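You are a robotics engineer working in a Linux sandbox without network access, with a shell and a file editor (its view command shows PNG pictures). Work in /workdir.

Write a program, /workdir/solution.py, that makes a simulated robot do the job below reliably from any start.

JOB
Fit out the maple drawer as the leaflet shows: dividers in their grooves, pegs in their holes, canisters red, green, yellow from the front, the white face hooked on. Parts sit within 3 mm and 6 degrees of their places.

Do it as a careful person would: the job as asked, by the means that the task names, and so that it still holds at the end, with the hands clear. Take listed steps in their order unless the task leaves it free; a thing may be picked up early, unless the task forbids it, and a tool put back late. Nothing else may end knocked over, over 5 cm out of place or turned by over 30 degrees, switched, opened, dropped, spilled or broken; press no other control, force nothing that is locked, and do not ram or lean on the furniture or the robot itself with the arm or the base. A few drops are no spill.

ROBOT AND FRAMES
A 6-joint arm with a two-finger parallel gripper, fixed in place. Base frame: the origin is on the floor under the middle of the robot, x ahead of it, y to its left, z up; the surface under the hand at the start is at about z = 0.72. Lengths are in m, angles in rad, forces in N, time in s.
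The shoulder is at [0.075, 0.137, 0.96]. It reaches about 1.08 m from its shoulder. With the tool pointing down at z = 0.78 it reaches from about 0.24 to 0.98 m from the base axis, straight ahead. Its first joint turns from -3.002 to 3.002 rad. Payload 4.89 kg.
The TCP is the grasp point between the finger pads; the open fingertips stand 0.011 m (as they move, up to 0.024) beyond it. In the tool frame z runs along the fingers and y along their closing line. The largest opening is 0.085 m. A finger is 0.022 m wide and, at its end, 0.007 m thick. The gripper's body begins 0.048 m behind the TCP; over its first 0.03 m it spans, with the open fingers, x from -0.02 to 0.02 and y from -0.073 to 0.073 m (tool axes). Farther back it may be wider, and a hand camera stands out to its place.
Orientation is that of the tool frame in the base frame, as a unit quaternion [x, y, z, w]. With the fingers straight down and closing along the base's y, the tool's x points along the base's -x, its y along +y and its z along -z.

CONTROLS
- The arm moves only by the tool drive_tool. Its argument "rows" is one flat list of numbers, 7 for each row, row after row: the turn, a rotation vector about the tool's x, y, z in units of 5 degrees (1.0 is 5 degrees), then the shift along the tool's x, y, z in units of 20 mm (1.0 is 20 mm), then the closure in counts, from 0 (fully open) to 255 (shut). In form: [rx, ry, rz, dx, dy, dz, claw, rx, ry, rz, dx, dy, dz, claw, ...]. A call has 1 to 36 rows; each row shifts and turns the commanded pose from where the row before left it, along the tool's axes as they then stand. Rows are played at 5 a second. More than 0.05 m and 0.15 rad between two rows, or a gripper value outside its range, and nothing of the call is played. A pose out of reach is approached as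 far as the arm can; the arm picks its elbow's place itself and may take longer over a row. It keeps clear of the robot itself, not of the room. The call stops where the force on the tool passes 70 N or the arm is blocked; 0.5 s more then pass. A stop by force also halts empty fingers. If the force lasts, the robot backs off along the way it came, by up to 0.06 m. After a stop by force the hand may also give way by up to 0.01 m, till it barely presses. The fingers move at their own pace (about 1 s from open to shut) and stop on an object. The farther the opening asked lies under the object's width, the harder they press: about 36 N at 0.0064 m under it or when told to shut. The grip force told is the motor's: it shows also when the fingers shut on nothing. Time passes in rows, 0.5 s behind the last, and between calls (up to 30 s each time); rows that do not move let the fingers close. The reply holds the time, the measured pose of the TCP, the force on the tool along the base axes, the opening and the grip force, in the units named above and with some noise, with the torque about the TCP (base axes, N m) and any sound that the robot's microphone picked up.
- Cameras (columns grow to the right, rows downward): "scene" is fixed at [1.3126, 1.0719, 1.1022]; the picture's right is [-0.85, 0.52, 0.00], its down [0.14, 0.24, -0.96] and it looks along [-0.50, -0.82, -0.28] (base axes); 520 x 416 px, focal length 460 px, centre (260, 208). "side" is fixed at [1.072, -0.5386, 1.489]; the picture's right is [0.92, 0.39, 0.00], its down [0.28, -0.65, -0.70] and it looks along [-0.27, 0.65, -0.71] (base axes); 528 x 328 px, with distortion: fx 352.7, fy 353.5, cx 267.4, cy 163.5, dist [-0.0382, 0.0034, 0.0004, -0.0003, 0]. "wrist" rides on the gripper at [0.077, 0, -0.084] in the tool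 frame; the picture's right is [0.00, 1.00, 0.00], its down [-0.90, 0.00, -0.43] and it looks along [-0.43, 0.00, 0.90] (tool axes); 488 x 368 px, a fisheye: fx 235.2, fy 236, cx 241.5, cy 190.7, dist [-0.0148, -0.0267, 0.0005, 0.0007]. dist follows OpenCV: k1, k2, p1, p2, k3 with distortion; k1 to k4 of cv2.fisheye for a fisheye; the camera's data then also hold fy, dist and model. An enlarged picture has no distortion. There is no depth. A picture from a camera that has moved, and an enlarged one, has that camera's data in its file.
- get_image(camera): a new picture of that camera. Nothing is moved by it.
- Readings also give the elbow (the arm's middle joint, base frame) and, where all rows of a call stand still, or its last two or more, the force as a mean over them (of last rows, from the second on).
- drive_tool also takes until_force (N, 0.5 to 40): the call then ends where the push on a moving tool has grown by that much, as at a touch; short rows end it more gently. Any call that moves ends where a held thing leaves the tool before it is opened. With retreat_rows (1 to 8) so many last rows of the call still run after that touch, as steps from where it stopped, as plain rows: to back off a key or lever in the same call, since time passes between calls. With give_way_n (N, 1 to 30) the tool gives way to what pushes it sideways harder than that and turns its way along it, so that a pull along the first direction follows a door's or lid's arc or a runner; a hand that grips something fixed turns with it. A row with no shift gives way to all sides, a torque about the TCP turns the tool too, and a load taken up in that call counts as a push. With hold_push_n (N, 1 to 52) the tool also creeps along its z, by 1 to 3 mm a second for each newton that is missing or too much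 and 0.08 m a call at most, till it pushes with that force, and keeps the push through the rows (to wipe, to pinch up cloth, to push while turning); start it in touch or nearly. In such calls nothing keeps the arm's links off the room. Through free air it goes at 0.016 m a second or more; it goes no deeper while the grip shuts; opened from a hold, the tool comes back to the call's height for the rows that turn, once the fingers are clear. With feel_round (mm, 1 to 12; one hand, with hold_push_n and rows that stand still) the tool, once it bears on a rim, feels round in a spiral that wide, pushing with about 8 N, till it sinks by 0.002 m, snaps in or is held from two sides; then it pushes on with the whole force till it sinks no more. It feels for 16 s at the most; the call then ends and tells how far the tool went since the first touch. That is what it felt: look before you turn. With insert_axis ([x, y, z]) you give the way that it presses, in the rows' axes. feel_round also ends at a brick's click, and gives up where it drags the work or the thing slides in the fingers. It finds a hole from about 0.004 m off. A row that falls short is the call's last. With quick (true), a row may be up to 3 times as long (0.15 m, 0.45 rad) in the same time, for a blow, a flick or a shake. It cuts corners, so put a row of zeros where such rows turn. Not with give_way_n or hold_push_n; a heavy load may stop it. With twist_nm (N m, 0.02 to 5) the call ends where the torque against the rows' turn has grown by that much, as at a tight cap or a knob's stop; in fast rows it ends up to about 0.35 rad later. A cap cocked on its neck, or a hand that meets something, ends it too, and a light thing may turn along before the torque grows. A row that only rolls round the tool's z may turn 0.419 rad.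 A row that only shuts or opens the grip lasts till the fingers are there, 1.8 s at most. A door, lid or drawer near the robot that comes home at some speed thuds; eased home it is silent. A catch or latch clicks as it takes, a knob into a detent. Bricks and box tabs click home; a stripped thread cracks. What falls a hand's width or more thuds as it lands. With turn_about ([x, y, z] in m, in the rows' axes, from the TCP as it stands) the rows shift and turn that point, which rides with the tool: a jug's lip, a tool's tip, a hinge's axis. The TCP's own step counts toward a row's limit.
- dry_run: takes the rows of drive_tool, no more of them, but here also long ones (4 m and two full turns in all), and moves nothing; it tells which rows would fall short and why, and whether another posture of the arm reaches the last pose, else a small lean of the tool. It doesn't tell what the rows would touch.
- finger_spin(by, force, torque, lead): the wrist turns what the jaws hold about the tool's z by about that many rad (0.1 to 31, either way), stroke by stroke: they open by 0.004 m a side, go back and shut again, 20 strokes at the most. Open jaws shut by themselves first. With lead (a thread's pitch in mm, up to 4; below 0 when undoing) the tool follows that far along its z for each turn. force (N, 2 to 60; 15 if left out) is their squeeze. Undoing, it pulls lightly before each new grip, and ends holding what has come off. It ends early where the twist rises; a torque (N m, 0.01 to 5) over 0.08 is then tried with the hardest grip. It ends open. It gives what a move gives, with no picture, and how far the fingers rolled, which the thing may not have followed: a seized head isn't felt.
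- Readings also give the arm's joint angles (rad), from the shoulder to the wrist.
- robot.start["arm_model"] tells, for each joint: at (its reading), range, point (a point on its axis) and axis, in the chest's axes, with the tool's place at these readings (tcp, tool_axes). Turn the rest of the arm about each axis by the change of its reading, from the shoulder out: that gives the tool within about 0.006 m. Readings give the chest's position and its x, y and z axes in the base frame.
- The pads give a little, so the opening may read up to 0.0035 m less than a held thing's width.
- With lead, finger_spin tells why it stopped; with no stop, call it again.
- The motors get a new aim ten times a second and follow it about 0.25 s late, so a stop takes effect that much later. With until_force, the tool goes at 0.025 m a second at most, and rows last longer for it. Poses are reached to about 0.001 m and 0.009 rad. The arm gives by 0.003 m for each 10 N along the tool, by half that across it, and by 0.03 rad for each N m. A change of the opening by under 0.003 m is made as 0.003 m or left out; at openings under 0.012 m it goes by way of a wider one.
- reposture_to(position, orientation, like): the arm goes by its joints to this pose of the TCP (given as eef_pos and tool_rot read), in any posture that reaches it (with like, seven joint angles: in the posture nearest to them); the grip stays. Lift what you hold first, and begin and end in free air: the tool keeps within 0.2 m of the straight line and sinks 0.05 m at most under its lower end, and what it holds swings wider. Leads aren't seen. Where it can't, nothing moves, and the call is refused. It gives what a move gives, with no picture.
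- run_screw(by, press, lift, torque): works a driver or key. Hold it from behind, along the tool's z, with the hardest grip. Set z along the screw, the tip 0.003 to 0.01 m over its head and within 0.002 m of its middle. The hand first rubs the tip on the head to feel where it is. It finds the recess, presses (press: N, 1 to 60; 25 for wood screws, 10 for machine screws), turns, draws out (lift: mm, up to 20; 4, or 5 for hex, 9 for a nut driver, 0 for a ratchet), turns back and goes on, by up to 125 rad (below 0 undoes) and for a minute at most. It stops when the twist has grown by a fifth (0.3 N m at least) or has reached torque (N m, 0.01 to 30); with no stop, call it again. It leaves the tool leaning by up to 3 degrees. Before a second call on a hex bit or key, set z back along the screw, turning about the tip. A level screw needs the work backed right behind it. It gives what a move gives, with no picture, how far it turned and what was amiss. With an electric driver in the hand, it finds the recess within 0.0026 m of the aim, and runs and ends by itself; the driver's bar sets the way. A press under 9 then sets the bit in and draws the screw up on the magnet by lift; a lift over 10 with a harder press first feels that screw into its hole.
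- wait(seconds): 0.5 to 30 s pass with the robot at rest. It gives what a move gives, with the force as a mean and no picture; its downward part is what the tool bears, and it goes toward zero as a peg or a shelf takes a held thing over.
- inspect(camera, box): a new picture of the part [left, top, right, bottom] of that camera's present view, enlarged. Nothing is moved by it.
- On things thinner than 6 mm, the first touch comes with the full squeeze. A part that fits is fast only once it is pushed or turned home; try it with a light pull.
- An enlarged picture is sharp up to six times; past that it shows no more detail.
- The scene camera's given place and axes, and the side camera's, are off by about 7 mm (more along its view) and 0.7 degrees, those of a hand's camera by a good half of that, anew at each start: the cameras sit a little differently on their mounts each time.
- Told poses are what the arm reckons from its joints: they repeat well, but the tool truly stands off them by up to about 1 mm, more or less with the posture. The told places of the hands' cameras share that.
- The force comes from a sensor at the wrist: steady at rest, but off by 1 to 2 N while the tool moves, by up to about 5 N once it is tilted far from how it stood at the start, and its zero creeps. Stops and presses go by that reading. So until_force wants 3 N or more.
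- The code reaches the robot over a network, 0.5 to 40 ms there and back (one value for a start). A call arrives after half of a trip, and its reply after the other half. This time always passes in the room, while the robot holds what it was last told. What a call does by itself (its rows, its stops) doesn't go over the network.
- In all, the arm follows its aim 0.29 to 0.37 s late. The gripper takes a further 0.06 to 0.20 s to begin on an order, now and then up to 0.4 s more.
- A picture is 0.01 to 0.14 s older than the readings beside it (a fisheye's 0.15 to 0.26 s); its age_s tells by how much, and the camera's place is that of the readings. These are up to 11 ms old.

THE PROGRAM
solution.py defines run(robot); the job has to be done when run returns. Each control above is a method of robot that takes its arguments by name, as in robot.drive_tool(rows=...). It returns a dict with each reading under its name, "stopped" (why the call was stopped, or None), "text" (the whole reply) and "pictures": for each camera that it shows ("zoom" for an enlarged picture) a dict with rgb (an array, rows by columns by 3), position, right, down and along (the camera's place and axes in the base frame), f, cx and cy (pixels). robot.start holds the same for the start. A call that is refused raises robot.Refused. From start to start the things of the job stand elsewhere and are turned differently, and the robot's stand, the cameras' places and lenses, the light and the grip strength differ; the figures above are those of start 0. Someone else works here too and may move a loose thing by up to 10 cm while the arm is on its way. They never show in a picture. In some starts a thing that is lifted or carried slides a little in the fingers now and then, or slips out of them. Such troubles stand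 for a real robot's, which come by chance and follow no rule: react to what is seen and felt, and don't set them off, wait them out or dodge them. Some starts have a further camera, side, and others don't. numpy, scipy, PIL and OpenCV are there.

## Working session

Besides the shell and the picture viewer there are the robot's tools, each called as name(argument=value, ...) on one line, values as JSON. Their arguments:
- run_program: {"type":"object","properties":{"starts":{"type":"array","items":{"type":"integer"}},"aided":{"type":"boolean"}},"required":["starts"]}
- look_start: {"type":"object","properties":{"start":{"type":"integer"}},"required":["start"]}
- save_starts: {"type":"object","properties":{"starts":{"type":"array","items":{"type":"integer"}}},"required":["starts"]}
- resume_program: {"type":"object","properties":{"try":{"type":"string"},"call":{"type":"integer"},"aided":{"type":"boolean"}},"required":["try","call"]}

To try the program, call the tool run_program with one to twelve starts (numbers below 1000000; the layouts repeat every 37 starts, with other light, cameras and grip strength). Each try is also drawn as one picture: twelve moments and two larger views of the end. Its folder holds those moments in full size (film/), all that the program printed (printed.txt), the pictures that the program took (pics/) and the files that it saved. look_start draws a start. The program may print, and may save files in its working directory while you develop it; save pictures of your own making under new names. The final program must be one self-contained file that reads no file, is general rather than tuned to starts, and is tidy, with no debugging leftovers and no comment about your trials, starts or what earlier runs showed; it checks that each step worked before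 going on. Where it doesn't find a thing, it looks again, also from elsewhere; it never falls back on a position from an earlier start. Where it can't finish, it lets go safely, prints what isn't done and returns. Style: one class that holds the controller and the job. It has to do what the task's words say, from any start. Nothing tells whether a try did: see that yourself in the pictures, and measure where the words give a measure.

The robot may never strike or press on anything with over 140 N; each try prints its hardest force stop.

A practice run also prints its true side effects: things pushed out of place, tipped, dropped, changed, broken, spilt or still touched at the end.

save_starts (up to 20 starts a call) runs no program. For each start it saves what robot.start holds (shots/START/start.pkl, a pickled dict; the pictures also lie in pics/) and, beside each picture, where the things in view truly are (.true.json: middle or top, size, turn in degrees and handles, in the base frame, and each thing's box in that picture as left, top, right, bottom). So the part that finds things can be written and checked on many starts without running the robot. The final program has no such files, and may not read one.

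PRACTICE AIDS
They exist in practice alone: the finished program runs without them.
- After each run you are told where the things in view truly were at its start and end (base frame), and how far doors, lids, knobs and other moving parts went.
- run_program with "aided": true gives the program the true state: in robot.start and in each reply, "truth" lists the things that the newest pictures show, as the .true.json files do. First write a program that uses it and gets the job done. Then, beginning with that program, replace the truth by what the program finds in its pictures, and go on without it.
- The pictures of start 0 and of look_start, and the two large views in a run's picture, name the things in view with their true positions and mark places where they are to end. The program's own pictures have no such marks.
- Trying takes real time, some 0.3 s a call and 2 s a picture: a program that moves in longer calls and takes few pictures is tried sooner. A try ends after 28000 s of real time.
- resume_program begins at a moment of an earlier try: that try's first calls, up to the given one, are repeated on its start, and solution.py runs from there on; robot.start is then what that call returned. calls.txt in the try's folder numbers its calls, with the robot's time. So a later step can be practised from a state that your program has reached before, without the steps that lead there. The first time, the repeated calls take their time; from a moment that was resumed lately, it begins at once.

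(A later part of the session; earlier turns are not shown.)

```bash
cd /workdir && ls && wc -l src/*.py && cat src/a_geometry.py
```

```text
build.py
cases.pkl
dev.py
devlib.py
dl.sh
dr_all.py
drawers.pkl
drops.py
ed.py
efit.py
f2.py
f3.py
f4.py
fit_drawer.py
fit_rest.py
lay.py
layouts.pkl
lg.sh
lib0.py
mkD.sh
mock.py
mont.py
ov.py
phys.py
pics
plan1.py
plan2.py
planD.py
plan_test.py
reach.py
runs
shots
solution.py
src
src_v1
src_v2
src_v3
src_v4
src_v5
st.py
start0
t1.py
t10.py
t11.py
t12.py
t13.py
t14.py
t15.py
t16.py
t17.py
t18.py
t19.py
t2.py
t20.py
t21.py
t22.py
t23.py
t3.py
t4.py
t5.py
t6.py
t7.py
t8.py
t9.py
tab.py
tab2.py
view
   706 src/a_geometry.py
  1208 src/b_class.py
    87 src/z_dev.py
  2001 total
"""Fits out the maple drawer: dividers, pegs, canisters and the white face.

Lengths are in mm and angles in degrees, except where the robot is spoken to.
A pose is a 4 x 4 matrix. A thing's own frame lies in the middle of its foot,
with x along its length and z up.
"""
from functools import lru_cache, partial
from itertools import islice, product
from types import SimpleNamespace

import cv2
import numpy as np
from scipy.optimize import least_squares
from scipy.spatial import ConvexHull
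from scipy.spatial.transform import Rotation

inv = np.linalg.inv

TABLE = 720.0
DOWN = np.diag([-1.0, 1.0, -1.0, 1.0])

# The drawer. Its x points to the front and its y to the peg board.
RIM, FLOOR, BOARD = 78.0, 8.0, 20.0
LONG_GROOVES = (-92.65, -26.55, 36.35)
SHORT_GROOVES = (-34.0, 34.0)
HOLES = tuple(product((-62.0, 0.0, 62.0), (123.0, 69.0)))
HOOKS = (-122.0, 122.0)
CANISTER_PLACES = {"red": 66.0, "green": 0.0, "yellow": -66.0}

# By how much a thing's likeness to its colour exceeds that of the table or the drawer: unsure, and sure.
EXCESS = {"walnut": (0.015, 0.06), "red": (0.1, 0.3), "green": (0.06, 0.16), "yellow": (0.08, 0.22),
          "white": (0.06, 0.2)}


def frame(x=0.0, y=0.0, z=0.0, yaw=0.0, pitch=0.0, roll=0.0):
    pose = np.eye(4)
    pose[:3, :3] = Rotation.from_euler("ZYX", [yaw, pitch, roll], degrees=True).as_matrix()
    pose[:3, 3] = x, y, z
    return pose


def rigid(position, axes):
    pose = np.eye(4)
    pose[:3, :3] = Rotation.from_matrix(axes).as_matrix()
    pose[:3, 3] = position
    return pose


def twist(change):
    """The pose of a shift and a rotation vector in rad."""
    return rigid(change[:3], Rotation.from_rotvec(change[3:]).as_matrix())


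def shifted(pose, x=0.0, y=0.0, z=0.0):
    """The pose moved along the base axes."""
    return frame(x, y, z) @ pose


def carried(pose, points):
    return np.asarray(points, float) @ pose[:3, :3].T + pose[:3, 3]


def heading(pose):
    return float(np.degrees(np.arctan2(pose[1, 0], pose[0, 0])))


def levelled(pose):
    return frame(*pose[:3, 3], yaw=heading(pose))


def apart(one, other):
    """Distance and angle between two poses."""
    turn = Rotation.from_matrix(one[:3, :3].T @ other[:3, :3]).magnitude()
    return float(np.linalg.norm(one[:3, 3] - other[:3, 3])), float(np.degrees(turn))


def between(start, end, count):
    """So many evenly spaced poses after the start, the last of them the end."""
    turn = Rotation.from_matrix(start[:3, :3].T @ end[:3, :3]).as_rotvec()
    return [rigid((1 - share) * start[:3, 3] + share * end[:3, 3],
                  start[:3, :3] @ Rotation.from_rotvec(share * turn).as_matrix())
            for share in np.arange(1, count + 1) / count]


def ramp(value, low, high):
    return np.clip((value - low) / (high - low), 0.0, 1.0)


def chain(points, closed=False):
    points = [np.array(point, float) for point in points]
    return list(zip(points, points[1:] + points[:closed]))


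def rectangle(x0, x1, y0, y1, z):
    return chain([(x0, y0, z), (x1, y0, z), (x1, y1, z), (x0, y1, z)], closed=True)


def ring(x, y, z, radius, count=12):
    return [(x + radius * np.cos(angle), y + radius * np.sin(angle), z)
            for angle in np.arange(count) * 2 * np.pi / count]


def lattice(*ranges):
    return list(product(*(np.linspace(*span) for span in ranges)))


def corners(box):
    return list(product(*zip(*box)))


def shape(colour, borders=(), creases=(), cloud=(), boxes=(), marks=None, patches=(), moat=(), telltales=()):
    """The model of a thing.

    borders: edges that have the thing's colour to their left, seen from above.
    creases: edges about whose sides nothing is known.
    cloud:   points whose convex hull gives the silhouette.
    boxes:   solid parts, which hide what lies behind them.
    marks:   level edges by which it is searched for; the borders if left out.
    patches, moat: points that have its colour, and points that don't.
    telltales: edges that tell which way up it is.
    """
    def array(items, *form):
        return np.array(list(items), float).reshape(-1, *form)

    return SimpleNamespace(
        colour=colour, borders=array(borders, 2, 3), creases=array(creases, 2, 3),
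        cloud=array(cloud, 3), boxes=array(boxes, 2, 3),
        marks=array(borders if marks is None else marks, 2, 3),
        patches=array(patches, 3), moat=array(moat, 3), telltales=array(telltales, 2, 3))


def middle_of(model):
    return (model.cloud.min(0) + model.cloud.max(0)) / 2


def drawer_shape():
    half = 4.6

    def groove(at, wall, depth, along):
        ends = [(wall, at - along), (wall + depth, at - along), (wall + depth, at + along), (wall, at + along)]
        return [(x, y, RIM) for x, y in ends]

    back = [point for y in LONG_GROOVES[::-1] for point in groove(y, -100, -4, -half)]
    side = [(x, y, z) for at in SHORT_GROOVES for y, x, z in groove(at, -150, -4, half)]
    front = [point for y in LONG_GROOVES for point in groove(y, 100, 4, half)]
    outer = [(112, -133), (112, -162), (-112, -162), (-112, 162), (112, 162), (112, 133), (100, 133),
             (100, 150), (-100, 150)]
    frame_top = [(x, y, RIM) for x, y in outer] + back + [(-100, -150, RIM)] + side
    frame_top += [(100, -150, RIM), (100, -133, RIM)]
    front_top = [(112, 111, RIM), (112, -111, RIM), (100, -111, RIM)] + front + [(100, 111, RIM)]
    holes = [edge for x, y in HOLES for edge in chain(ring(x, y, BOARD, 4.35)[::-1], closed=True)]
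    creases = [((-100, 41.9, BOARD), (100, 41.9, BOARD))]
    for sign in (-half, half):
        creases += [((x, y + sign, RIM), (x, y + sign, FLOOR)) for x in (-100, 100) for y in LONG_GROOVES]
        creases += [((x + sign, -150, RIM), (x + sign, -150, FLOOR)) for x in SHORT_GROOVES]
    boxes = [((-112, -162, 0), (-104, 162, RIM)), ((104, -111, 0), (112, 111, RIM)),
             ((104, -162, 0), (112, 162, RIM - 6)), ((-112, -162, 0), (112, -154, RIM)),
             ((-112, 150, 0), (112, 162, RIM)), ((-112, 41.9, 0), (112, 162, BOARD))]
    cuts = [-150] + [y + sign for y in LONG_GROOVES for sign in (-half, half)] + [150]
    for low, high in zip(cuts[::2], cuts[1::2]):
        boxes += [((-112, low, 0), (-100, high, RIM)), ((100, max(low, -111), 0), (112, min(high, 111), RIM))]
    cuts = [-112] + [x + sign for x in SHORT_GROOVES for sign in (-half, half)] + [112]
    boxes += [((low, -162, 0), (high, -150, RIM)) for low, high in zip(cuts[::2], cuts[1::2])]
    rim = rectangle(-112, 112, -162, 162, RIM) + rectangle(-100, 100, -150, 150, RIM)
    return shape("maple", borders=chain(frame_top[::-1], True) + chain(front_top[::-1], True) + holes,
                 creases=creases, boxes=boxes, marks=rim + holes,
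                 patches=lattice((-106, 106, 2), (-156, 156, 9), (RIM, RIM, 1)))


def divider_shape(length, notches):
    """A notch is given by its x and the z of the edge that it is cut into."""
    box = ((-length / 2, -4, 0), (length / 2, 4, 45))
    cuts = [((x + side, -4, z), (x + side, 4, z)) for x, z in notches for side in (-4.6, 4.6)]
    rims = [edge for (x, z), y in product(notches, (-4, 4))
            for edge in chain([(x - 4.6, y, z), (x - 4.6, y, 22.5), (x + 4.6, y, 22.5), (x + 4.6, y, z)])]
    ends = [((x, -4, 45), (x, 4, 45)) for x in (-length / 2, length / 2)]
    return shape("walnut", creases=[cut for cut in cuts if cut[0][2]] + ends, cloud=corners(box), boxes=[box],
                 telltales=cuts + rims,
                 marks=rectangle(-length / 2, length / 2, -4, 4, 45),
                 patches=lattice((4 - length / 2, length / 2 - 4, 12), (0, 0, 1), (45, 45, 1)),
                 moat=lattice((-length / 2 - 8, length / 2 + 8, 2), (-2, 2, 2), (45, 45, 1)))


def peg_shape():
    top = ring(0, 0, 66, 6.6, 16)
    return shape("walnut", creases=chain(top, closed=True), boxes=[((-4, -4, 11), (4, 4, 65))],
                 cloud=ring(0, 0, 11.2, 7.9, 32) + ring(0, 0, 63, 7.9, 32) + ring(0, 0, 66, 6.6, 32),
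                 marks=chain(ring(0, 0, 66, 7.0, 12), closed=True),
                 telltales=chain(ring(0, 0, 0, 3.6), closed=True) + list(zip(ring(0, 0, 1, 4), ring(0, 0, 10, 4))),
                 patches=ring(0, 0, 66, 4, 4) + [(0, 0, 30), (0, 0, 48)])


def rounded(box, radius):
    """Points that span a box with rounded edges."""
    ball = [point for lift in np.radians((-90, -60, -30, 0, 30, 60, 90))
            for point in ring(0, 0, radius * np.sin(lift), radius * np.cos(lift))]
    return [np.add(corner, point) for corner in corners(np.add(box, [[radius], [-radius]])) for point in ball]


def canister_shape(colour):
    lid, tin = ((-32, -26, 54), (32, 26, 68)), ((-31.4, -25.4, 0), (31.4, 25.4, 56))
    return shape(colour, cloud=rounded(lid, 4) + rounded(tin, 5.5),
                 boxes=[((-30, -24, 2), (30, 24, 66))], marks=rectangle(-31, 31, -25, 25, 67),
                 telltales=rectangle(-32, 32, -26, 26, 54) + rectangle(-32, 32, -26, 26, 52.2),
                 patches=lattice((-27, 27, 3), (-21, 21, 3), (68, 68, 1)) + lattice((-24, 24, 2), (-18, 18, 2), (8, 8, 1)))


def face_shape():
    """The hooks are on its -y side and the handle is on the other."""
    board = ((-170, -9, 0), (170, 9, 90))
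    hooks = [edge for x in HOOKS
             for edge in chain([(x - 10, -9, 72.5), (x - 10, -25.5, 72.5), (x + 10, -25.5, 72.5), (x + 10, -9, 72.5)])]
    top = rectangle(-170, 170, -9, 9, 90)
    bar = [((-50, y, z), (50, y, z)) for y, z, _ in ring(29.5, 45, 0, 4, 4)]
    tabs = [edge for x in HOOKS
            for edge in chain([(x - 10, -25.5, 72.5), (x - 10, -25.5, 60), (x + 10, -25.5, 60), (x + 10, -25.5, 72.5)])]
    fittings = [((x - 10, -25.5, 60), (x + 10, -9, 72.5)) for x in HOOKS] + [((-50, 25.5, 41), (50, 33.5, 49))]
    fittings += [((x - 3, 9, 42), (x + 3, 26, 48)) for x in (-32, 32)]
    return shape("white", creases=top + hooks, cloud=corners(board), marks=top + hooks,
                 boxes=[board] + fittings, telltales=hooks + tabs + bar,
                 patches=lattice((-165, 165, 12), (-5, 5, 2), (90, 90, 1)),
                 moat=lattice((-178, 178, 2), (-5, 5, 3), (90, 90, 1)))


def leaflet_shape():
    """It leans back to its -x side and is wide along its y."""
    panel = [(-56.5, -210, 263), (96.5, -210, 2), (96.5, 210, 2), (-56.5, 210, 263)]
    return shape("white", borders=chain(panel, closed=True), marks=[panel[1:3], panel[::3]],
                 patches=[(x, y, z) for x, z in ((-52, 258), (92, 8)) for y in np.linspace(-203, 203, 8)],
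                 moat=[(x, y, z) for x, z in ((-52, 258), (92, 8)) for y in (-220, 220)])


def joined(members, *extra_marks):
    """One model to search for, of several (shape, pose) that stand together."""
    return shape(members[0][0].colour,
                 marks=[edge for model, pose in members for edge in carried(pose, model.marks)] + list(extra_marks),
                 patches=[point for model, pose in members for point in carried(pose, model.patches)],
                 moat=[point for model, pose in members for point in carried(pose, model.moat)])


def hand_boxes(opening):
    """The gripper's solid parts in the tool frame."""
    tip, inner = fingertip(opening), opening / 2
    boxes = [((-22, -75, -100), (22, 75, -44))]
    for near, far in (((-12, inner - 1.0, tip - 39), (12, inner + 17, tip + 1)),
                      ((-21, min(inner - 2.5, 20), -60), (21, 75, tip - 33))):
        boxes += [(near, far), ((near[0], -far[1], near[2]), (far[0], -near[1], far[2]))]
    return np.array(boxes, float)


def fingertip(opening):
    """How far the fingertips stand beyond the TCP."""
    return float(np.interp(opening, (16, 35, 52, 64, 85), (24, 23, 20.4, 17.6, 10.5)))


def hidden(eye, points, boxes):
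    """Which of the points lie behind one of the boxes."""
    rays = (points - eye)[:, None]
    rays = np.where(abs(rays) < 1e-9, 1e-9, rays)
    one, other = (boxes[:, 0] + 0.2 - eye) / rays, (boxes[:, 1] - 0.2 - eye) / rays
    enter, leave = np.minimum(one, other).max(2), np.maximum(one, other).min(2)
    return ((enter < leave) & (enter < 1) & (leave > 0)).any(1)


def pixels(view, points):
    """Where points of the camera's frame show in its picture."""
    return points[..., :2] / np.maximum(points[..., 2:], 1.0) * view.focal + view.centre


def sample(image, places):
    places = places.astype(np.float32)
    return cv2.remap(image, places[..., 0], places[..., 1], cv2.INTER_LINEAR, borderMode=cv2.BORDER_REPLICATE)


def likeness(colour, rgb):
    """A measure that is higher on a thing of that colour than on what is round it."""
    red, green, blue = np.moveaxis(rgb + 4.0, -1, 0)
    if colour == "walnut":
        return (np.log(red / green) - 0.3 * np.log(green / blue)) / 2
    if colour == "red":
        return (red - green) / (red + green)
    if colour == "green":
        return (green - red) / (red + green)
    if colour == "yellow":
        return (green - blue) / (green + blue)
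    return np.log(blue if colour == "white" else red + green) / 2


def coloured(colour, rgb):
    """How well each pixel has that colour, from 0 to 1."""
    warm, yellow = likeness("red", rgb), likeness("yellow", rgb)
    if colour == "walnut":
        return ramp(warm, 0.10, 0.17) * ramp(warm, 0.5, 0.4)
    if colour == "red":
        return ramp(warm, 0.30, 0.45)
    if colour == "green":
        return ramp(warm, -0.12, -0.22)
    if colour == "yellow":
        return ramp(yellow, 0.20, 0.32) * ramp(warm, 0.26, 0.18)
    bright = rgb.sum(-1) / np.median(rgb.sum(-1))
    if colour == "maple":
        return ramp(yellow, 0.02, 0.06) * ramp(bright, 0.9, 1.2)
    return ramp(abs(warm) + abs(yellow), 0.18, 0.10) * ramp(bright, 1.1, 1.4)


def scan(view, model, around, reach, turns, count=3):
    """The likeliest poses of an upright thing within reach of a pose, best first.

    The picture is redrawn from above at each height of the model; the model is
    then laid over it at every place and turn, first coarsely and then finely.
    """
    step, stride, bins = 1.25, 3, 8
    spacing = max(3.0, np.linalg.norm(np.diff(model.marks, axis=1), axis=2).sum() / 150)
    points, normals = [], []
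    for start, end in model.marks:
        length = np.linalg.norm(end - start)
        number = max(round(length / spacing), 3 if length > 6 else 1)
        points += [start + (end - start) * (k + 0.5) / number for k in range(number)]
        normals += [np.arctan2(*(end - start)[1::-1]) + np.pi / 2] * number
< truncated lines 392-500 >
...]
    for reach in reaches:
        pose, rows, found = pivot @ twist(change[:6]) @ start, [], []
        for view in views:
            view = SimpleNamespace(**{**vars(view), "camera": view.camera @ twist(change[6:])})
            hits = match(view, model, pose, reach, blockers)
            if hits is not None:
                pull = hits.pull @ (inv(view.camera) @ pivot)[:3, :3]
                lever = carried(inv(pivot) @ pose, hits.points) - change[:3]
                rows.append(np.c_[pull, np.cross(lever, pull), -hits.pull, -np.cross(hits.seen, hits.pull)])
                found.append(hits)
        if not found:
            return SimpleNamespace(pose=pose, lens=np.eye(4), quality=0.0, hits=[])
        rows = np.concatenate(rows)
        offsets, width, scale, trust, share, sided = (
            np.concatenate([getattr(hits, name) for hits in found])
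            for name in ("offsets", "width", "scale", "trust", "share", "sided"))
        noise, step = np.hypot(0.4, 0.05 * scale), np.zeros(12)
        for slack in (1.0, 0.6, 0.4, 0.3, 0.25, 0.25):
            miss = offsets - rows @ step
            weights = trust * share / noise ** 2 / (1 + (miss / np.maximum(slack * width, noise)) ** 2) ** 2
            step = np.linalg.solve(rows.T @ (rows * weights[:, None]) + np.diag(stiffness),
                                   rows.T @ (weights * offsets) - stiffness * change)
        change += step
        close = abs(offsets - rows @ step) < np.maximum(1.0, 0.3 * scale)
        quality = float((close * trust)[sided].mean()) if sided.any() else 0.0
    return SimpleNamespace(pose=pivot @ twist(change[:6]) @ start, lens=twist(change[6:]), quality=quality, hits=found)


def slide(views, model, pose, axis, span, blockers=()):
    """Moves a long thing along one of its axes till its ends agree with the pictures too."""
    def support(offset):
        moved = pose @ frame(*(offset * np.eye(3)[axis]))
        found = [hits for view in views if (hits := match(view, model, moved, pace, blockers)) is not None]
        score = sum((hits.trust * hits.share * np.exp(-(hits.offsets / hits.width) ** 2)).sum() for hits in found)
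        return score / (sum(hits.share.sum() for hits in found) + 1.0) - 0.01 * abs(offset) / span

    pace = span / 12
    return pose @ frame(*(max(np.linspace(-span, span, 25), key=support) * np.eye(3)[axis]))


def render(view, solids):
    """For each pixel, the depth of the nearest of the (box, pose) pairs and a number for its side."""
    size = view.image.shape[:2]
    flat = (np.indices(size)[::-1].reshape(2, -1).T - view.centre) / view.focal
    rays = np.c_[flat, np.ones(len(flat))].T.astype(np.float32)
    depth, sides = np.full(len(flat), 5000.0), np.full(len(flat), -1)
    for number, (box, pose) in enumerate(solids):
        local = (inv(pose) @ view.camera).astype(np.float32)
        ends = (np.array(box, np.float32) - local[:3, 3])[..., None] / (local[:3, :3] @ rays + 1e-9)
        entries = np.minimum(*ends)
        enter = entries.max(0)
        hit = (enter < np.maximum(*ends).min(0)) & (enter > 0) & (enter < depth)
        depth[hit], sides[hit] = enter[hit], 3 * number + entries[:, hit].argmax(0)
    return depth.reshape(size), sides.reshape(size)


def strange_colour(view, model, plain, others):
    """Votes from -1 to 1 on whether pixels have more of a thing's colour than the surface that should show there.

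    There are none on the others, which may have that colour too.
    """
    hand = [(box, view.tool) for box in hand_boxes(view.opening)]
    depth, sides = render(view, plain + [(np.add(box, [[-2], [2]]), pose) for box, pose in others + hand])
    like, votes = cv2.GaussianBlur(likeness(model.colour, view.image), (0, 0), 1.0), np.zeros(depth.shape)
    for side in np.unique(sides[(sides >= 0) & (sides < 3 * len(plain))]):
        surface = sides == side
        votes[surface] = 2 * ramp(like[surface] - np.percentile(like[surface], 40), *EXCESS[model.colour]) - 1
    return depth, votes


def skin(cloud, count, random):
    """Points spread evenly over a convex hull, and the outward normals there."""
    hull = ConvexHull(cloud)
    facets = cloud[hull.simplices]
    areas = np.linalg.norm(np.cross(facets[:, 1] - facets[:, 0], facets[:, 2] - facets[:, 0]), axis=1)
    drawn = random.choice(len(areas), 20 * count, p=areas / areas.sum())
    points = np.einsum("ni,nij->nj", random.dirichlet((1, 1, 1), len(drawn)), facets[drawn])
    chosen, distances = [], np.full(len(points), np.inf)
    for _ in range(count):
        chosen.append(distances.argmax())
        distances = np.minimum(distances, np.linalg.norm(points - points[chosen[-1]], axis=1))
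    return points[chosen], hull.equations[drawn[chosen], :3]


def as_blockers(solids):
    return [(np.array([box], float), where) for box, where in solids]


def fit_freely(views, model, pose, blockers):
    """Fits a thing that may lie any way up."""
    extents, spread = np.ptp(model.cloud, axis=0), (8, 8, 8, 12, 12, 12)
    reaches = (12, 8, 5, 3, 2) if extents.max() > 250 else (5, 3, 2)
    pose = fit(views, model, pose, spread, reaches, blockers, pivot=pose @ frame(*middle_of(model))).pose
    pose = slide(views, model, pose, extents.argmax(), extents.max() / 7, blockers)
    return fit(views, model, pose, spread, (2, 1.2, 0.7), blockers, pivot=pose @ frame(*middle_of(model)))


def right_way_up(views, model, pose, blockers):
    """Of the poses that give a thing about the same outline, the fit that shows its telltales."""
    centre, extents = frame(*middle_of(model)), np.ptp(model.cloud, axis=0)
    signs = shape(model.colour, creases=model.telltales, boxes=model.boxes)
    flips = [rigid((0, 0, 0), axes) for axes in Rotation.create_group("O").as_matrix()
             if abs(abs(axes) @ extents - extents).max() < 5]

    def support(found):
        seen = [match(view, signs, found.pose, 1.0, blockers) for view in views if len(signs.creases)]
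        seen = [hits for hits in seen if hits is not None]
        shown = sum(((hits.trust - 0.4) * hits.share).sum() for hits in seen)
        return shown / (sum(hits.share.sum() for hits in seen) + 10) + found.quality + 0.04 * found.pose[2, 2]

    return max((fit(views, model, pose @ centre @ flip @ inv(centre), (3,) * 6, (2, 1.2, 0.7), blockers, pose @ centre)
                for flip in flips), key=support)


def hunt(views, model, around, reach, plain, others, guesses):
    """The likeliest poses of a thing that may lie any way up within reach of a point, best first.

    Poses are drawn at random where the pictures show its colour, and are then
    shaken and sifted till their outlines take in the most votes. The best of
    them, and the guesses, are fitted to the edges.
    """
    random = np.random.default_rng(0)
    maps = [(view, *strange_colour(view, model, plain, others)) for view in views]
    middle, half = middle_of(model), np.ptp(model.cloud, axis=0) / 2
    points, normals = skin(model.cloud - middle, 160, random)
    levers = np.sqrt(half @ half - half ** 2)

    def votes_at(spots):
        for view, depth, votes in maps:
            seen = carried(inv(view.camera), spots)
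            places = pixels(view, seen).round().astype(int)
            columns, rows = np.moveaxis(np.clip(places, 0, np.array(depth.shape[::-1]) - 1), -1, 0)
            shown = (columns == places[..., 0]) & (rows == places[..., 1]) & (seen[..., 2] < depth[rows, columns] + 3)
            yield view, votes[rows, columns] * shown

    def scores(centres, turns, number=None):
        axes = turns.as_matrix().transpose(0, 2, 1)
        spots, total = centres[:, None] + points[:number] @ axes, 0.0
        for view, votes in votes_at(spots):
            toward = turns.inv().apply(view.camera[:3, 3] - centres)
            facing = np.maximum(toward @ normals[:number].T / np.linalg.norm(toward, axis=1, keepdims=True), 0)
            total += 4 * (votes * facing).mean(1) / len(maps)
        return total - 0.02 * np.maximum(TABLE - 2 - spots[..., 2].min(1), 0)

    spots = random.uniform((-reach, -reach, 2), (reach, reach, 130), (300000, 3)) + (*around[:2], TABLE)
    odds = np.maximum(sum(votes for _, votes in votes_at(spots)), 0) ** 4 + 1e-9
    centres, turns = random.choice(spots, 20000, p=odds / odds.sum()), Rotation.random(20000, random)
    keep = np.argsort(-scores(centres, turns, 40))[:800]
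    centres, turns = centres[keep], turns[keep]
    best = scores(centres, turns)
    for step in np.geomspace(9, 1, 140):
        keep = np.argsort(-best)[:int(40 + 50 * step)]
        centres, turns, best = centres[keep], turns[keep], best[keep]
        shifts, spins = step * random.random((2, len(keep), 3)) ** 2 * random.choice((-1.5, 1.5), (2, len(keep), 3))
        moved, turned = centres + turns.apply(shifts * np.cbrt(half / 8)), turns * Rotation.from_rotvec(spins / levers)
        tried = scores(moved, turned)
        better = (tried > best)[:, None]
        centres, best = np.where(better, moved, centres), np.maximum(tried, best)
        turns = Rotation.from_quat(np.where(better, turned.as_quat(), turns.as_quat()))
    poses, extents = [], np.einsum("nij,j,nkj->nik", turns.as_matrix(), half, turns.as_matrix())
    while len(poses) < 6 and best.max() > 0:
        first = best.argmax()
        poses.append(rigid(centres[first], turns[first].as_matrix()) @ frame(*-middle))
        best[np.linalg.norm(centres - centres[first], axis=1) + abs(extents - extents[first]).max((1, 2)) < 8] = 0
    fits = [fit_freely(views, model, pose, as_blockers(plain + others)) for pose in poses + guesses]
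    best = scores(np.array([carried(found.pose, middle) for found in fits]),
                  Rotation.from_matrix([found.pose[:3, :3] for found in fits]))
    return sorted(((float(score * found.quality), found.pose) for score, found in zip(best, fits)),
                  key=lambda item: -item[0])


def beads(start, end, radius):
    """Spheres (x, y, z, radius) that fill a rod."""
    count = int(np.linalg.norm(np.subtract(end, start)) / (0.6 * radius)) + 2
    return np.c_[np.linspace(start, end, count), np.full(count, radius)]


def moved_beads(pose, spheres):
    return np.c_[carried(pose, spheres[:, :3]), spheres[:, 3]]


@lru_cache(256)
def hand_beads(opening):
    tip, side = fingertip(opening), opening / 2
    rods = [((0, 0, -65), (0, 0, -90), 24), ((0, 0, -120), (0, 0, -242), 42),
            ((80, 0, -101), (80, 0, -101), 21), ((-42, 0, -102), (-42, 0, -102), 24)]
    for sign in (-1, 1):
        rods += [((x, sign * (side + 4), tip - 4), (x, sign * (side + 4), tip - 16), 4) for x in (-7, 0, 7)]
        rods += [((x, sign * (side + 7), tip - 22), (x, sign * (side + 7), tip - 40), 7) for x in (-5, 5)]
        rods += [((0, sign * (side + 12), tip - 52), (0, sign * 52, -80), 20)]
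    tips = [(x, sign * (side + y), tip, 0) for x, sign, y in product((-11, 11), (-1, 1), (0, 7))]
    return np.concatenate([beads(*rod) for rod in rods] + [tips])


def box_beads(box):
    """Spheres that cover a box's faces."""
    low, high = np.array(box, float)
    points = np.array(lattice(*((a, b, int((b - a) / 12) + 2) for a, b in zip(low, high))))
    points = points[((points == low) | (points == high)).any(1)]
    return np.c_[points, np.zeros(len(points))]


def arm_beads(base, tool):
    """Spheres that fill the arm's links with the tool at a pose; None if it can't get there."""
    upper, fore, offset, up = 425.0, 392.0, 133.5, np.array([0.0, 0.0, 1.0])
    wrist = tool[:3, 3] - 242 * tool[:3, 2] - base
    radius = np.hypot(*wrist[:2])
    if radius < offset + 40:
        return None
    swing = np.arctan2(wrist[1], wrist[0]) - np.arcsin(offset / radius)
    ahead, left = np.array([np.cos(swing), np.sin(swing), 0]), np.array([-np.sin(swing), np.cos(swing), 0])
    link = np.cross(tool[:3, 2], left)
    if np.linalg.norm(link) < 0.3:
        return None
    link /= np.linalg.norm(link)
    end = wrist - 100 * link - offset * left
    span = np.linalg.norm(end)
    if not 160 < span < upper + fore - 3 or link @ tool[:3, 0] > np.cos(np.radians(10)):
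        return None
    rise = np.arctan2(end[2], end @ ahead) + np.arccos((upper ** 2 + span ** 2 - fore ** 2) / (2 * upper * span))
    elbow = upper * (np.cos(rise) * ahead + np.sin(rise) * up)
    rods = [(138 * left, elbow + 138 * left, 52), (elbow + 150 * left, elbow, 60), (elbow, end, 42),
            (end - 15 * left, end + offset * left, 45), (end + offset * left, wrist, 45)]
    return np.concatenate([beads(base + start, base + stop, size) for start, stop, size in rods])


def clearances(points, obstacles):
    """How far each point is from the nearest of the (box, pose) pairs; below zero inside one."""
    boxes, poses = (np.array(column, float) for column in zip(*obstacles))
    local = (points - poses[:, None, :3, 3]) @ poses[:, :3, :3]
    x, y, z = np.moveaxis(np.maximum(boxes[:, :1] - local, local - boxes[:, 1:]), -1, 0)
    outside = np.sqrt(np.maximum(x, 0) ** 2 + np.maximum(y, 0) ** 2 + np.maximum(z, 0) ** 2)
    return (outside + np.minimum(np.maximum(np.maximum(x, y), z), 0)).min(0)


def gap(spheres, obstacles):
    """The least distance between spheres and (box, pose) pairs."""
    if not obstacles:
        return 1000.0
    return float((clearances(spheres[:, :3], obstacles) - spheres[:, 3]).min())


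def backed_off(tools, checks):
    """Draws tools back along their fingers till they pass the checks, each of spheres against (box, pose) pairs.

    Only those that then have room are returned.
    """
    tools, lack = np.array(tools), np.ones(len(tools))
    for attempt in range(10):
        tight = np.flatnonzero(lack > 0)
        if len(tight):
            tools[tight, :3, 3] -= (lack[tight, None] + 0.3 * attempt) * tools[tight, :3, 2] * (attempt > 0)
            gaps = []
            for spheres, obstacles in checks:
                points = spheres[:, :3] @ tools[tight, :3, :3].transpose(0, 2, 1) + tools[tight, None, :3, 3]
                gaps.append(clearances(points.reshape(-1, 3), obstacles).reshape(len(tight), -1) - spheres[:, 3])
            lack[tight] = 2.1 - np.hstack(gaps).min(1)
    return tools[lack <= 0]


def grip_at(x, z, tilt=0.0, yaw=0.0):
    """A tool pose in a thing's frame; a positive tilt leans the wrist to the camera's side."""
    return frame(yaw=yaw) @ frame(x, 0, z, pitch=-tilt) @ DOWN


def hold(cost, grasp, opening, askew=np.eye(4)):
    """A way to take a part: the tool comes to grip in its frame, and has it at grasp once the fingers have squared it."""
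    return SimpleNamespace(cost=cost, grip=askew @ grasp, grasp=grasp, opening=opening)


def slant(tool):
    """How far a tool is from pointing straight down."""
    return float(np.degrees(np.arccos(np.clip(-tool[2, 2], -1, 1))))


def hover_over(tool):
    """From where the fingers go to a grip: back, and up as far as that keeps them either side of the part."""
    return tool @ frame(16 * tool[2, 0], 0, 16 * tool[2, 2] - 30)
```

```bash
cd /workdir && sed -n 298,412p src/a_geometry.py
```

```text
    if colour == "yellow":
        return ramp(yellow, 0.20, 0.32) * ramp(warm, 0.26, 0.18)
    bright = rgb.sum(-1) / np.median(rgb.sum(-1))
    if colour == "maple":
        return ramp(yellow, 0.02, 0.06) * ramp(bright, 0.9, 1.2)
    return ramp(abs(warm) + abs(yellow), 0.18, 0.10) * ramp(bright, 1.1, 1.4)


def scan(view, model, around, reach, turns, count=3):
    """The likeliest poses of an upright thing within reach of a pose, best first.

    The picture is redrawn from above at each height of the model; the model is
    then laid over it at every place and turn, first coarsely and then finely.
    """
    step, stride, bins = 1.25, 3, 8
    spacing = max(3.0, np.linalg.norm(np.diff(model.marks, axis=1), axis=2).sum() / 150)
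    points, normals = [], []
    for start, end in model.marks:
        length = np.linalg.norm(end - start)
        number = max(round(length / spacing), 3 if length > 6 else 1)
        points += [start + (end - start) * (k + 0.5) / number for k in range(number)]
        normals += [np.arctan2(*(end - start)[1::-1]) + np.pi / 2] * number
    groups = [np.array(points), model.patches, model.moat]
    radius = max(np.hypot(*group[:, :2].T).max() for group in groups if len(group))
    span, rim = int(reach / step), int(radius / step) + 2 * stride + 2
    axis = np.arange(-span - rim, span + rim + 1) * step
    to_camera, centre = inv(view.camera), around[:3, 3]
    tone = coloured(model.colour, view.image).astype(np.float32)
    layers = {}
    for height in np.unique(np.concatenate(groups)[:, 2]):
        grid = np.stack(np.broadcast_arrays(axis[None], axis[:, None], height), -1) + centre
        places = pixels(view, carried(to_camera, grid))
        seen = ((places > 2) & (places < np.array(view.image.shape[1::-1]) - 3)).all(-1)
        layers[height, "tone"] = [sample(tone, places) * seen] * 2
        if height in groups[0][:, 2]:
            flat = cv2.GaussianBlur(np.log(sample(view.image, places) + 12.0), (0, 0), 0.7)
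            across, along = (cv2.Sobel(flat, cv2.CV_32F, *order) / 8 for order in ((1, 0), (0, 1)))
            total = (across ** 2 + along ** 2).sum(-1) + 1e-9
            for k in range(bins):
                energy = ((across * np.cos(k * np.pi / bins) + along * np.sin(k * np.pi / bins)) ** 2).sum(-1)
                edge = (np.tanh(np.sqrt(energy) / 0.08) * (energy / total) ** 4 * seen).astype(np.float32)
                layers[height, k] = [edge, cv2.dilate(edge, np.ones((stride, stride), np.uint8))]

    def scores(yaw, column, row, half, pace):
        turned, means = frame(yaw=yaw), []
        kinds = np.round((np.array(normals) + np.radians(yaw)) * bins / np.pi).astype(int) % bins
        for group, keys in zip(groups, (kinds, ["tone"] * len(groups[1]), ["tone"] * len(groups[2]))):
            total = 0.0
            for (x, y, _), height, key in zip(np.round(carried(turned, group) / step).astype(int), group[:, 2], keys):
                x, y = x + column + span + rim, y + row + span + rim
                total = total + layers[height, key][pace > 1][y - half:y + half + 1:pace, x - half:x + half + 1:pace]
            means.append(total / max(len(group), 1))
        return means[0] * (0.15 + 0.85 * means[1]) * (1 - 0.4 * means[2])

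    pitch = min(np.degrees(stride * step / radius), 8.0)
    yaws = heading(around) + np.linspace(-turns, turns, 2 * int(np.ceil(turns / pitch)) + 1)
    coarse = np.array([scores(yaw, 0, 0, span, stride) for yaw in yaws])
    found = []
    for _ in range(count):
        k, row, column = np.unravel_index(coarse.argmax(), coarse.shape)
        others = abs((yaws - yaws[k] + 180) % 360 - 180) < 30
        coarse[others, max(row - 3, 0):row + 4, max(column - 3, 0):column + 4] = 0
        row, column = row * stride - span, column * stride - span
        near = yaws[k] + np.linspace(-pitch, pitch, 7 if turns else 1) * bool(turns)
        fine = np.array([scores(yaw, column, row, stride + 1, 1) for yaw in near])
        k, down, right = np.unravel_index(fine.argmax(), fine.shape)
        offset = (np.array([column + right, row + down]) - stride - 1) * step
        found.append((float(fine.max()), frame(*(centre[:2] + offset), centre[2], near[k])))
    return sorted(found, key=lambda item: -item[0])


def match(view, model, pose, reach, blockers):
    """Looks for a model's edges in a picture, within reach of where the pose puts them."""
    placed = inv(view.camera) @ pose
    outline = np.zeros((0, 2, 3))
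    if len(model.cloud):
        flat = pixels(view, carried(placed, model.cloud)).astype(np.float32)
        hull = model.cloud[cv2.convexHull(flat, clockwise=True, returnPoints=False)[:, 0]]
        outline = np.stack([hull, np.roll(hull, -1, 0)], 1)
    edges = np.concatenate([outline, model.borders, model.creases])
    sided = np.arange(len(edges)) < len(outline) + len(model.borders)
    lengths = np.linalg.norm(np.diff(pixels(view, carried(placed, edges)), axis=1)[:, 0], axis=1)
    counts = np.clip(np.round(lengths / 5), 1, 120).astype(int)
    owner = np.repeat(np.arange(len(edges)), counts)
    shares = np.concatenate([(np.arange(count) + 0.5) / count for count in counts])
    run = edges[owner, 1] - edges[owner, 0]
    points = edges[owner, 0] + shares[:, None] * run
    seen = carried(placed, points)
    places = pixels(view, seen)
    tangents = pixels(view, carried(placed, points + 1e-3 * run)) - places
    tangents /= np.linalg.norm(tangents, axis=1, keepdims=True) + 1e-12
    keep = (places > 4).all(1) & (places < np.array(view.image.shape[1::-1]) - 5).all(1) & (seen[:, 2] > 20)
    for boxes, where in [(model.boxes, pose), (hand_boxes(view.opening), view.tool), *blockers]:
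        local = inv(where)
        keep[keep] = ~hidden(carried(local, view.camera[:3, 3]), carried(local @ pose, points[keep]), boxes)
    if not keep.any():
        return None
    owner, points, seen, places, tangents = (item[keep] for item in (owner, points, seen, places, tangents))
    normals = np.stack([-tangents[:, 1], tangents[:, 0]], 1)
    scale = view.focal / seen[:, 2]
    width = np.maximum(reach * scale, 1.75)
    steps = np.arange(-int(2 * width.max()) - 5, int(2 * width.max()) + 6) * 0.5
    profile = sum(sample(view.image, (places + side * tangents)[:, None] + steps[:, None] * normals[:, None])
                  for side in (-1.2, 0, 1.2)) / 3
    slope = np.linalg.norm(profile[:, 5:-3] - profile[:, 3:-5], axis=2) / (profile[:, 4:-4].mean(2) / 200 + 0.4)
    like = likeness(model.colour, profile)
    fitting = np.where(sided[owner, None], 0.1 + 0.9 * ramp(like[:, :-8] - like[:, 8:], 0.0, 0.03), 1.0)
    steps = steps[4:-4]
    peaks = (slope[:, 1:-1] >= slope[:, :-2]) & (slope[:, 1:-1] >= slope[:, 2:]) & (abs(steps[1:-1]) <= width[:, None])
    strength = (slope * fitting)[:, 1:-1] * peaks
    best = (np.sqrt(strength) * np.exp(-0.3 * (steps[1:-1] / width[:, None]) ** 2)).argmax(1)
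    each = np.arange(len(best))
    before, top, after = (slope[each, best + k] for k in range(3))
    offsets = steps[best + 1] + 0.25 * np.clip((before - after) / np.minimum(before - 2 * top + after, -1e-6), -1, 1)
    pull = scale[:, None] * np.c_[normals, -(normals * seen[:, :2]).sum(1) / seen[:, 2]]
```

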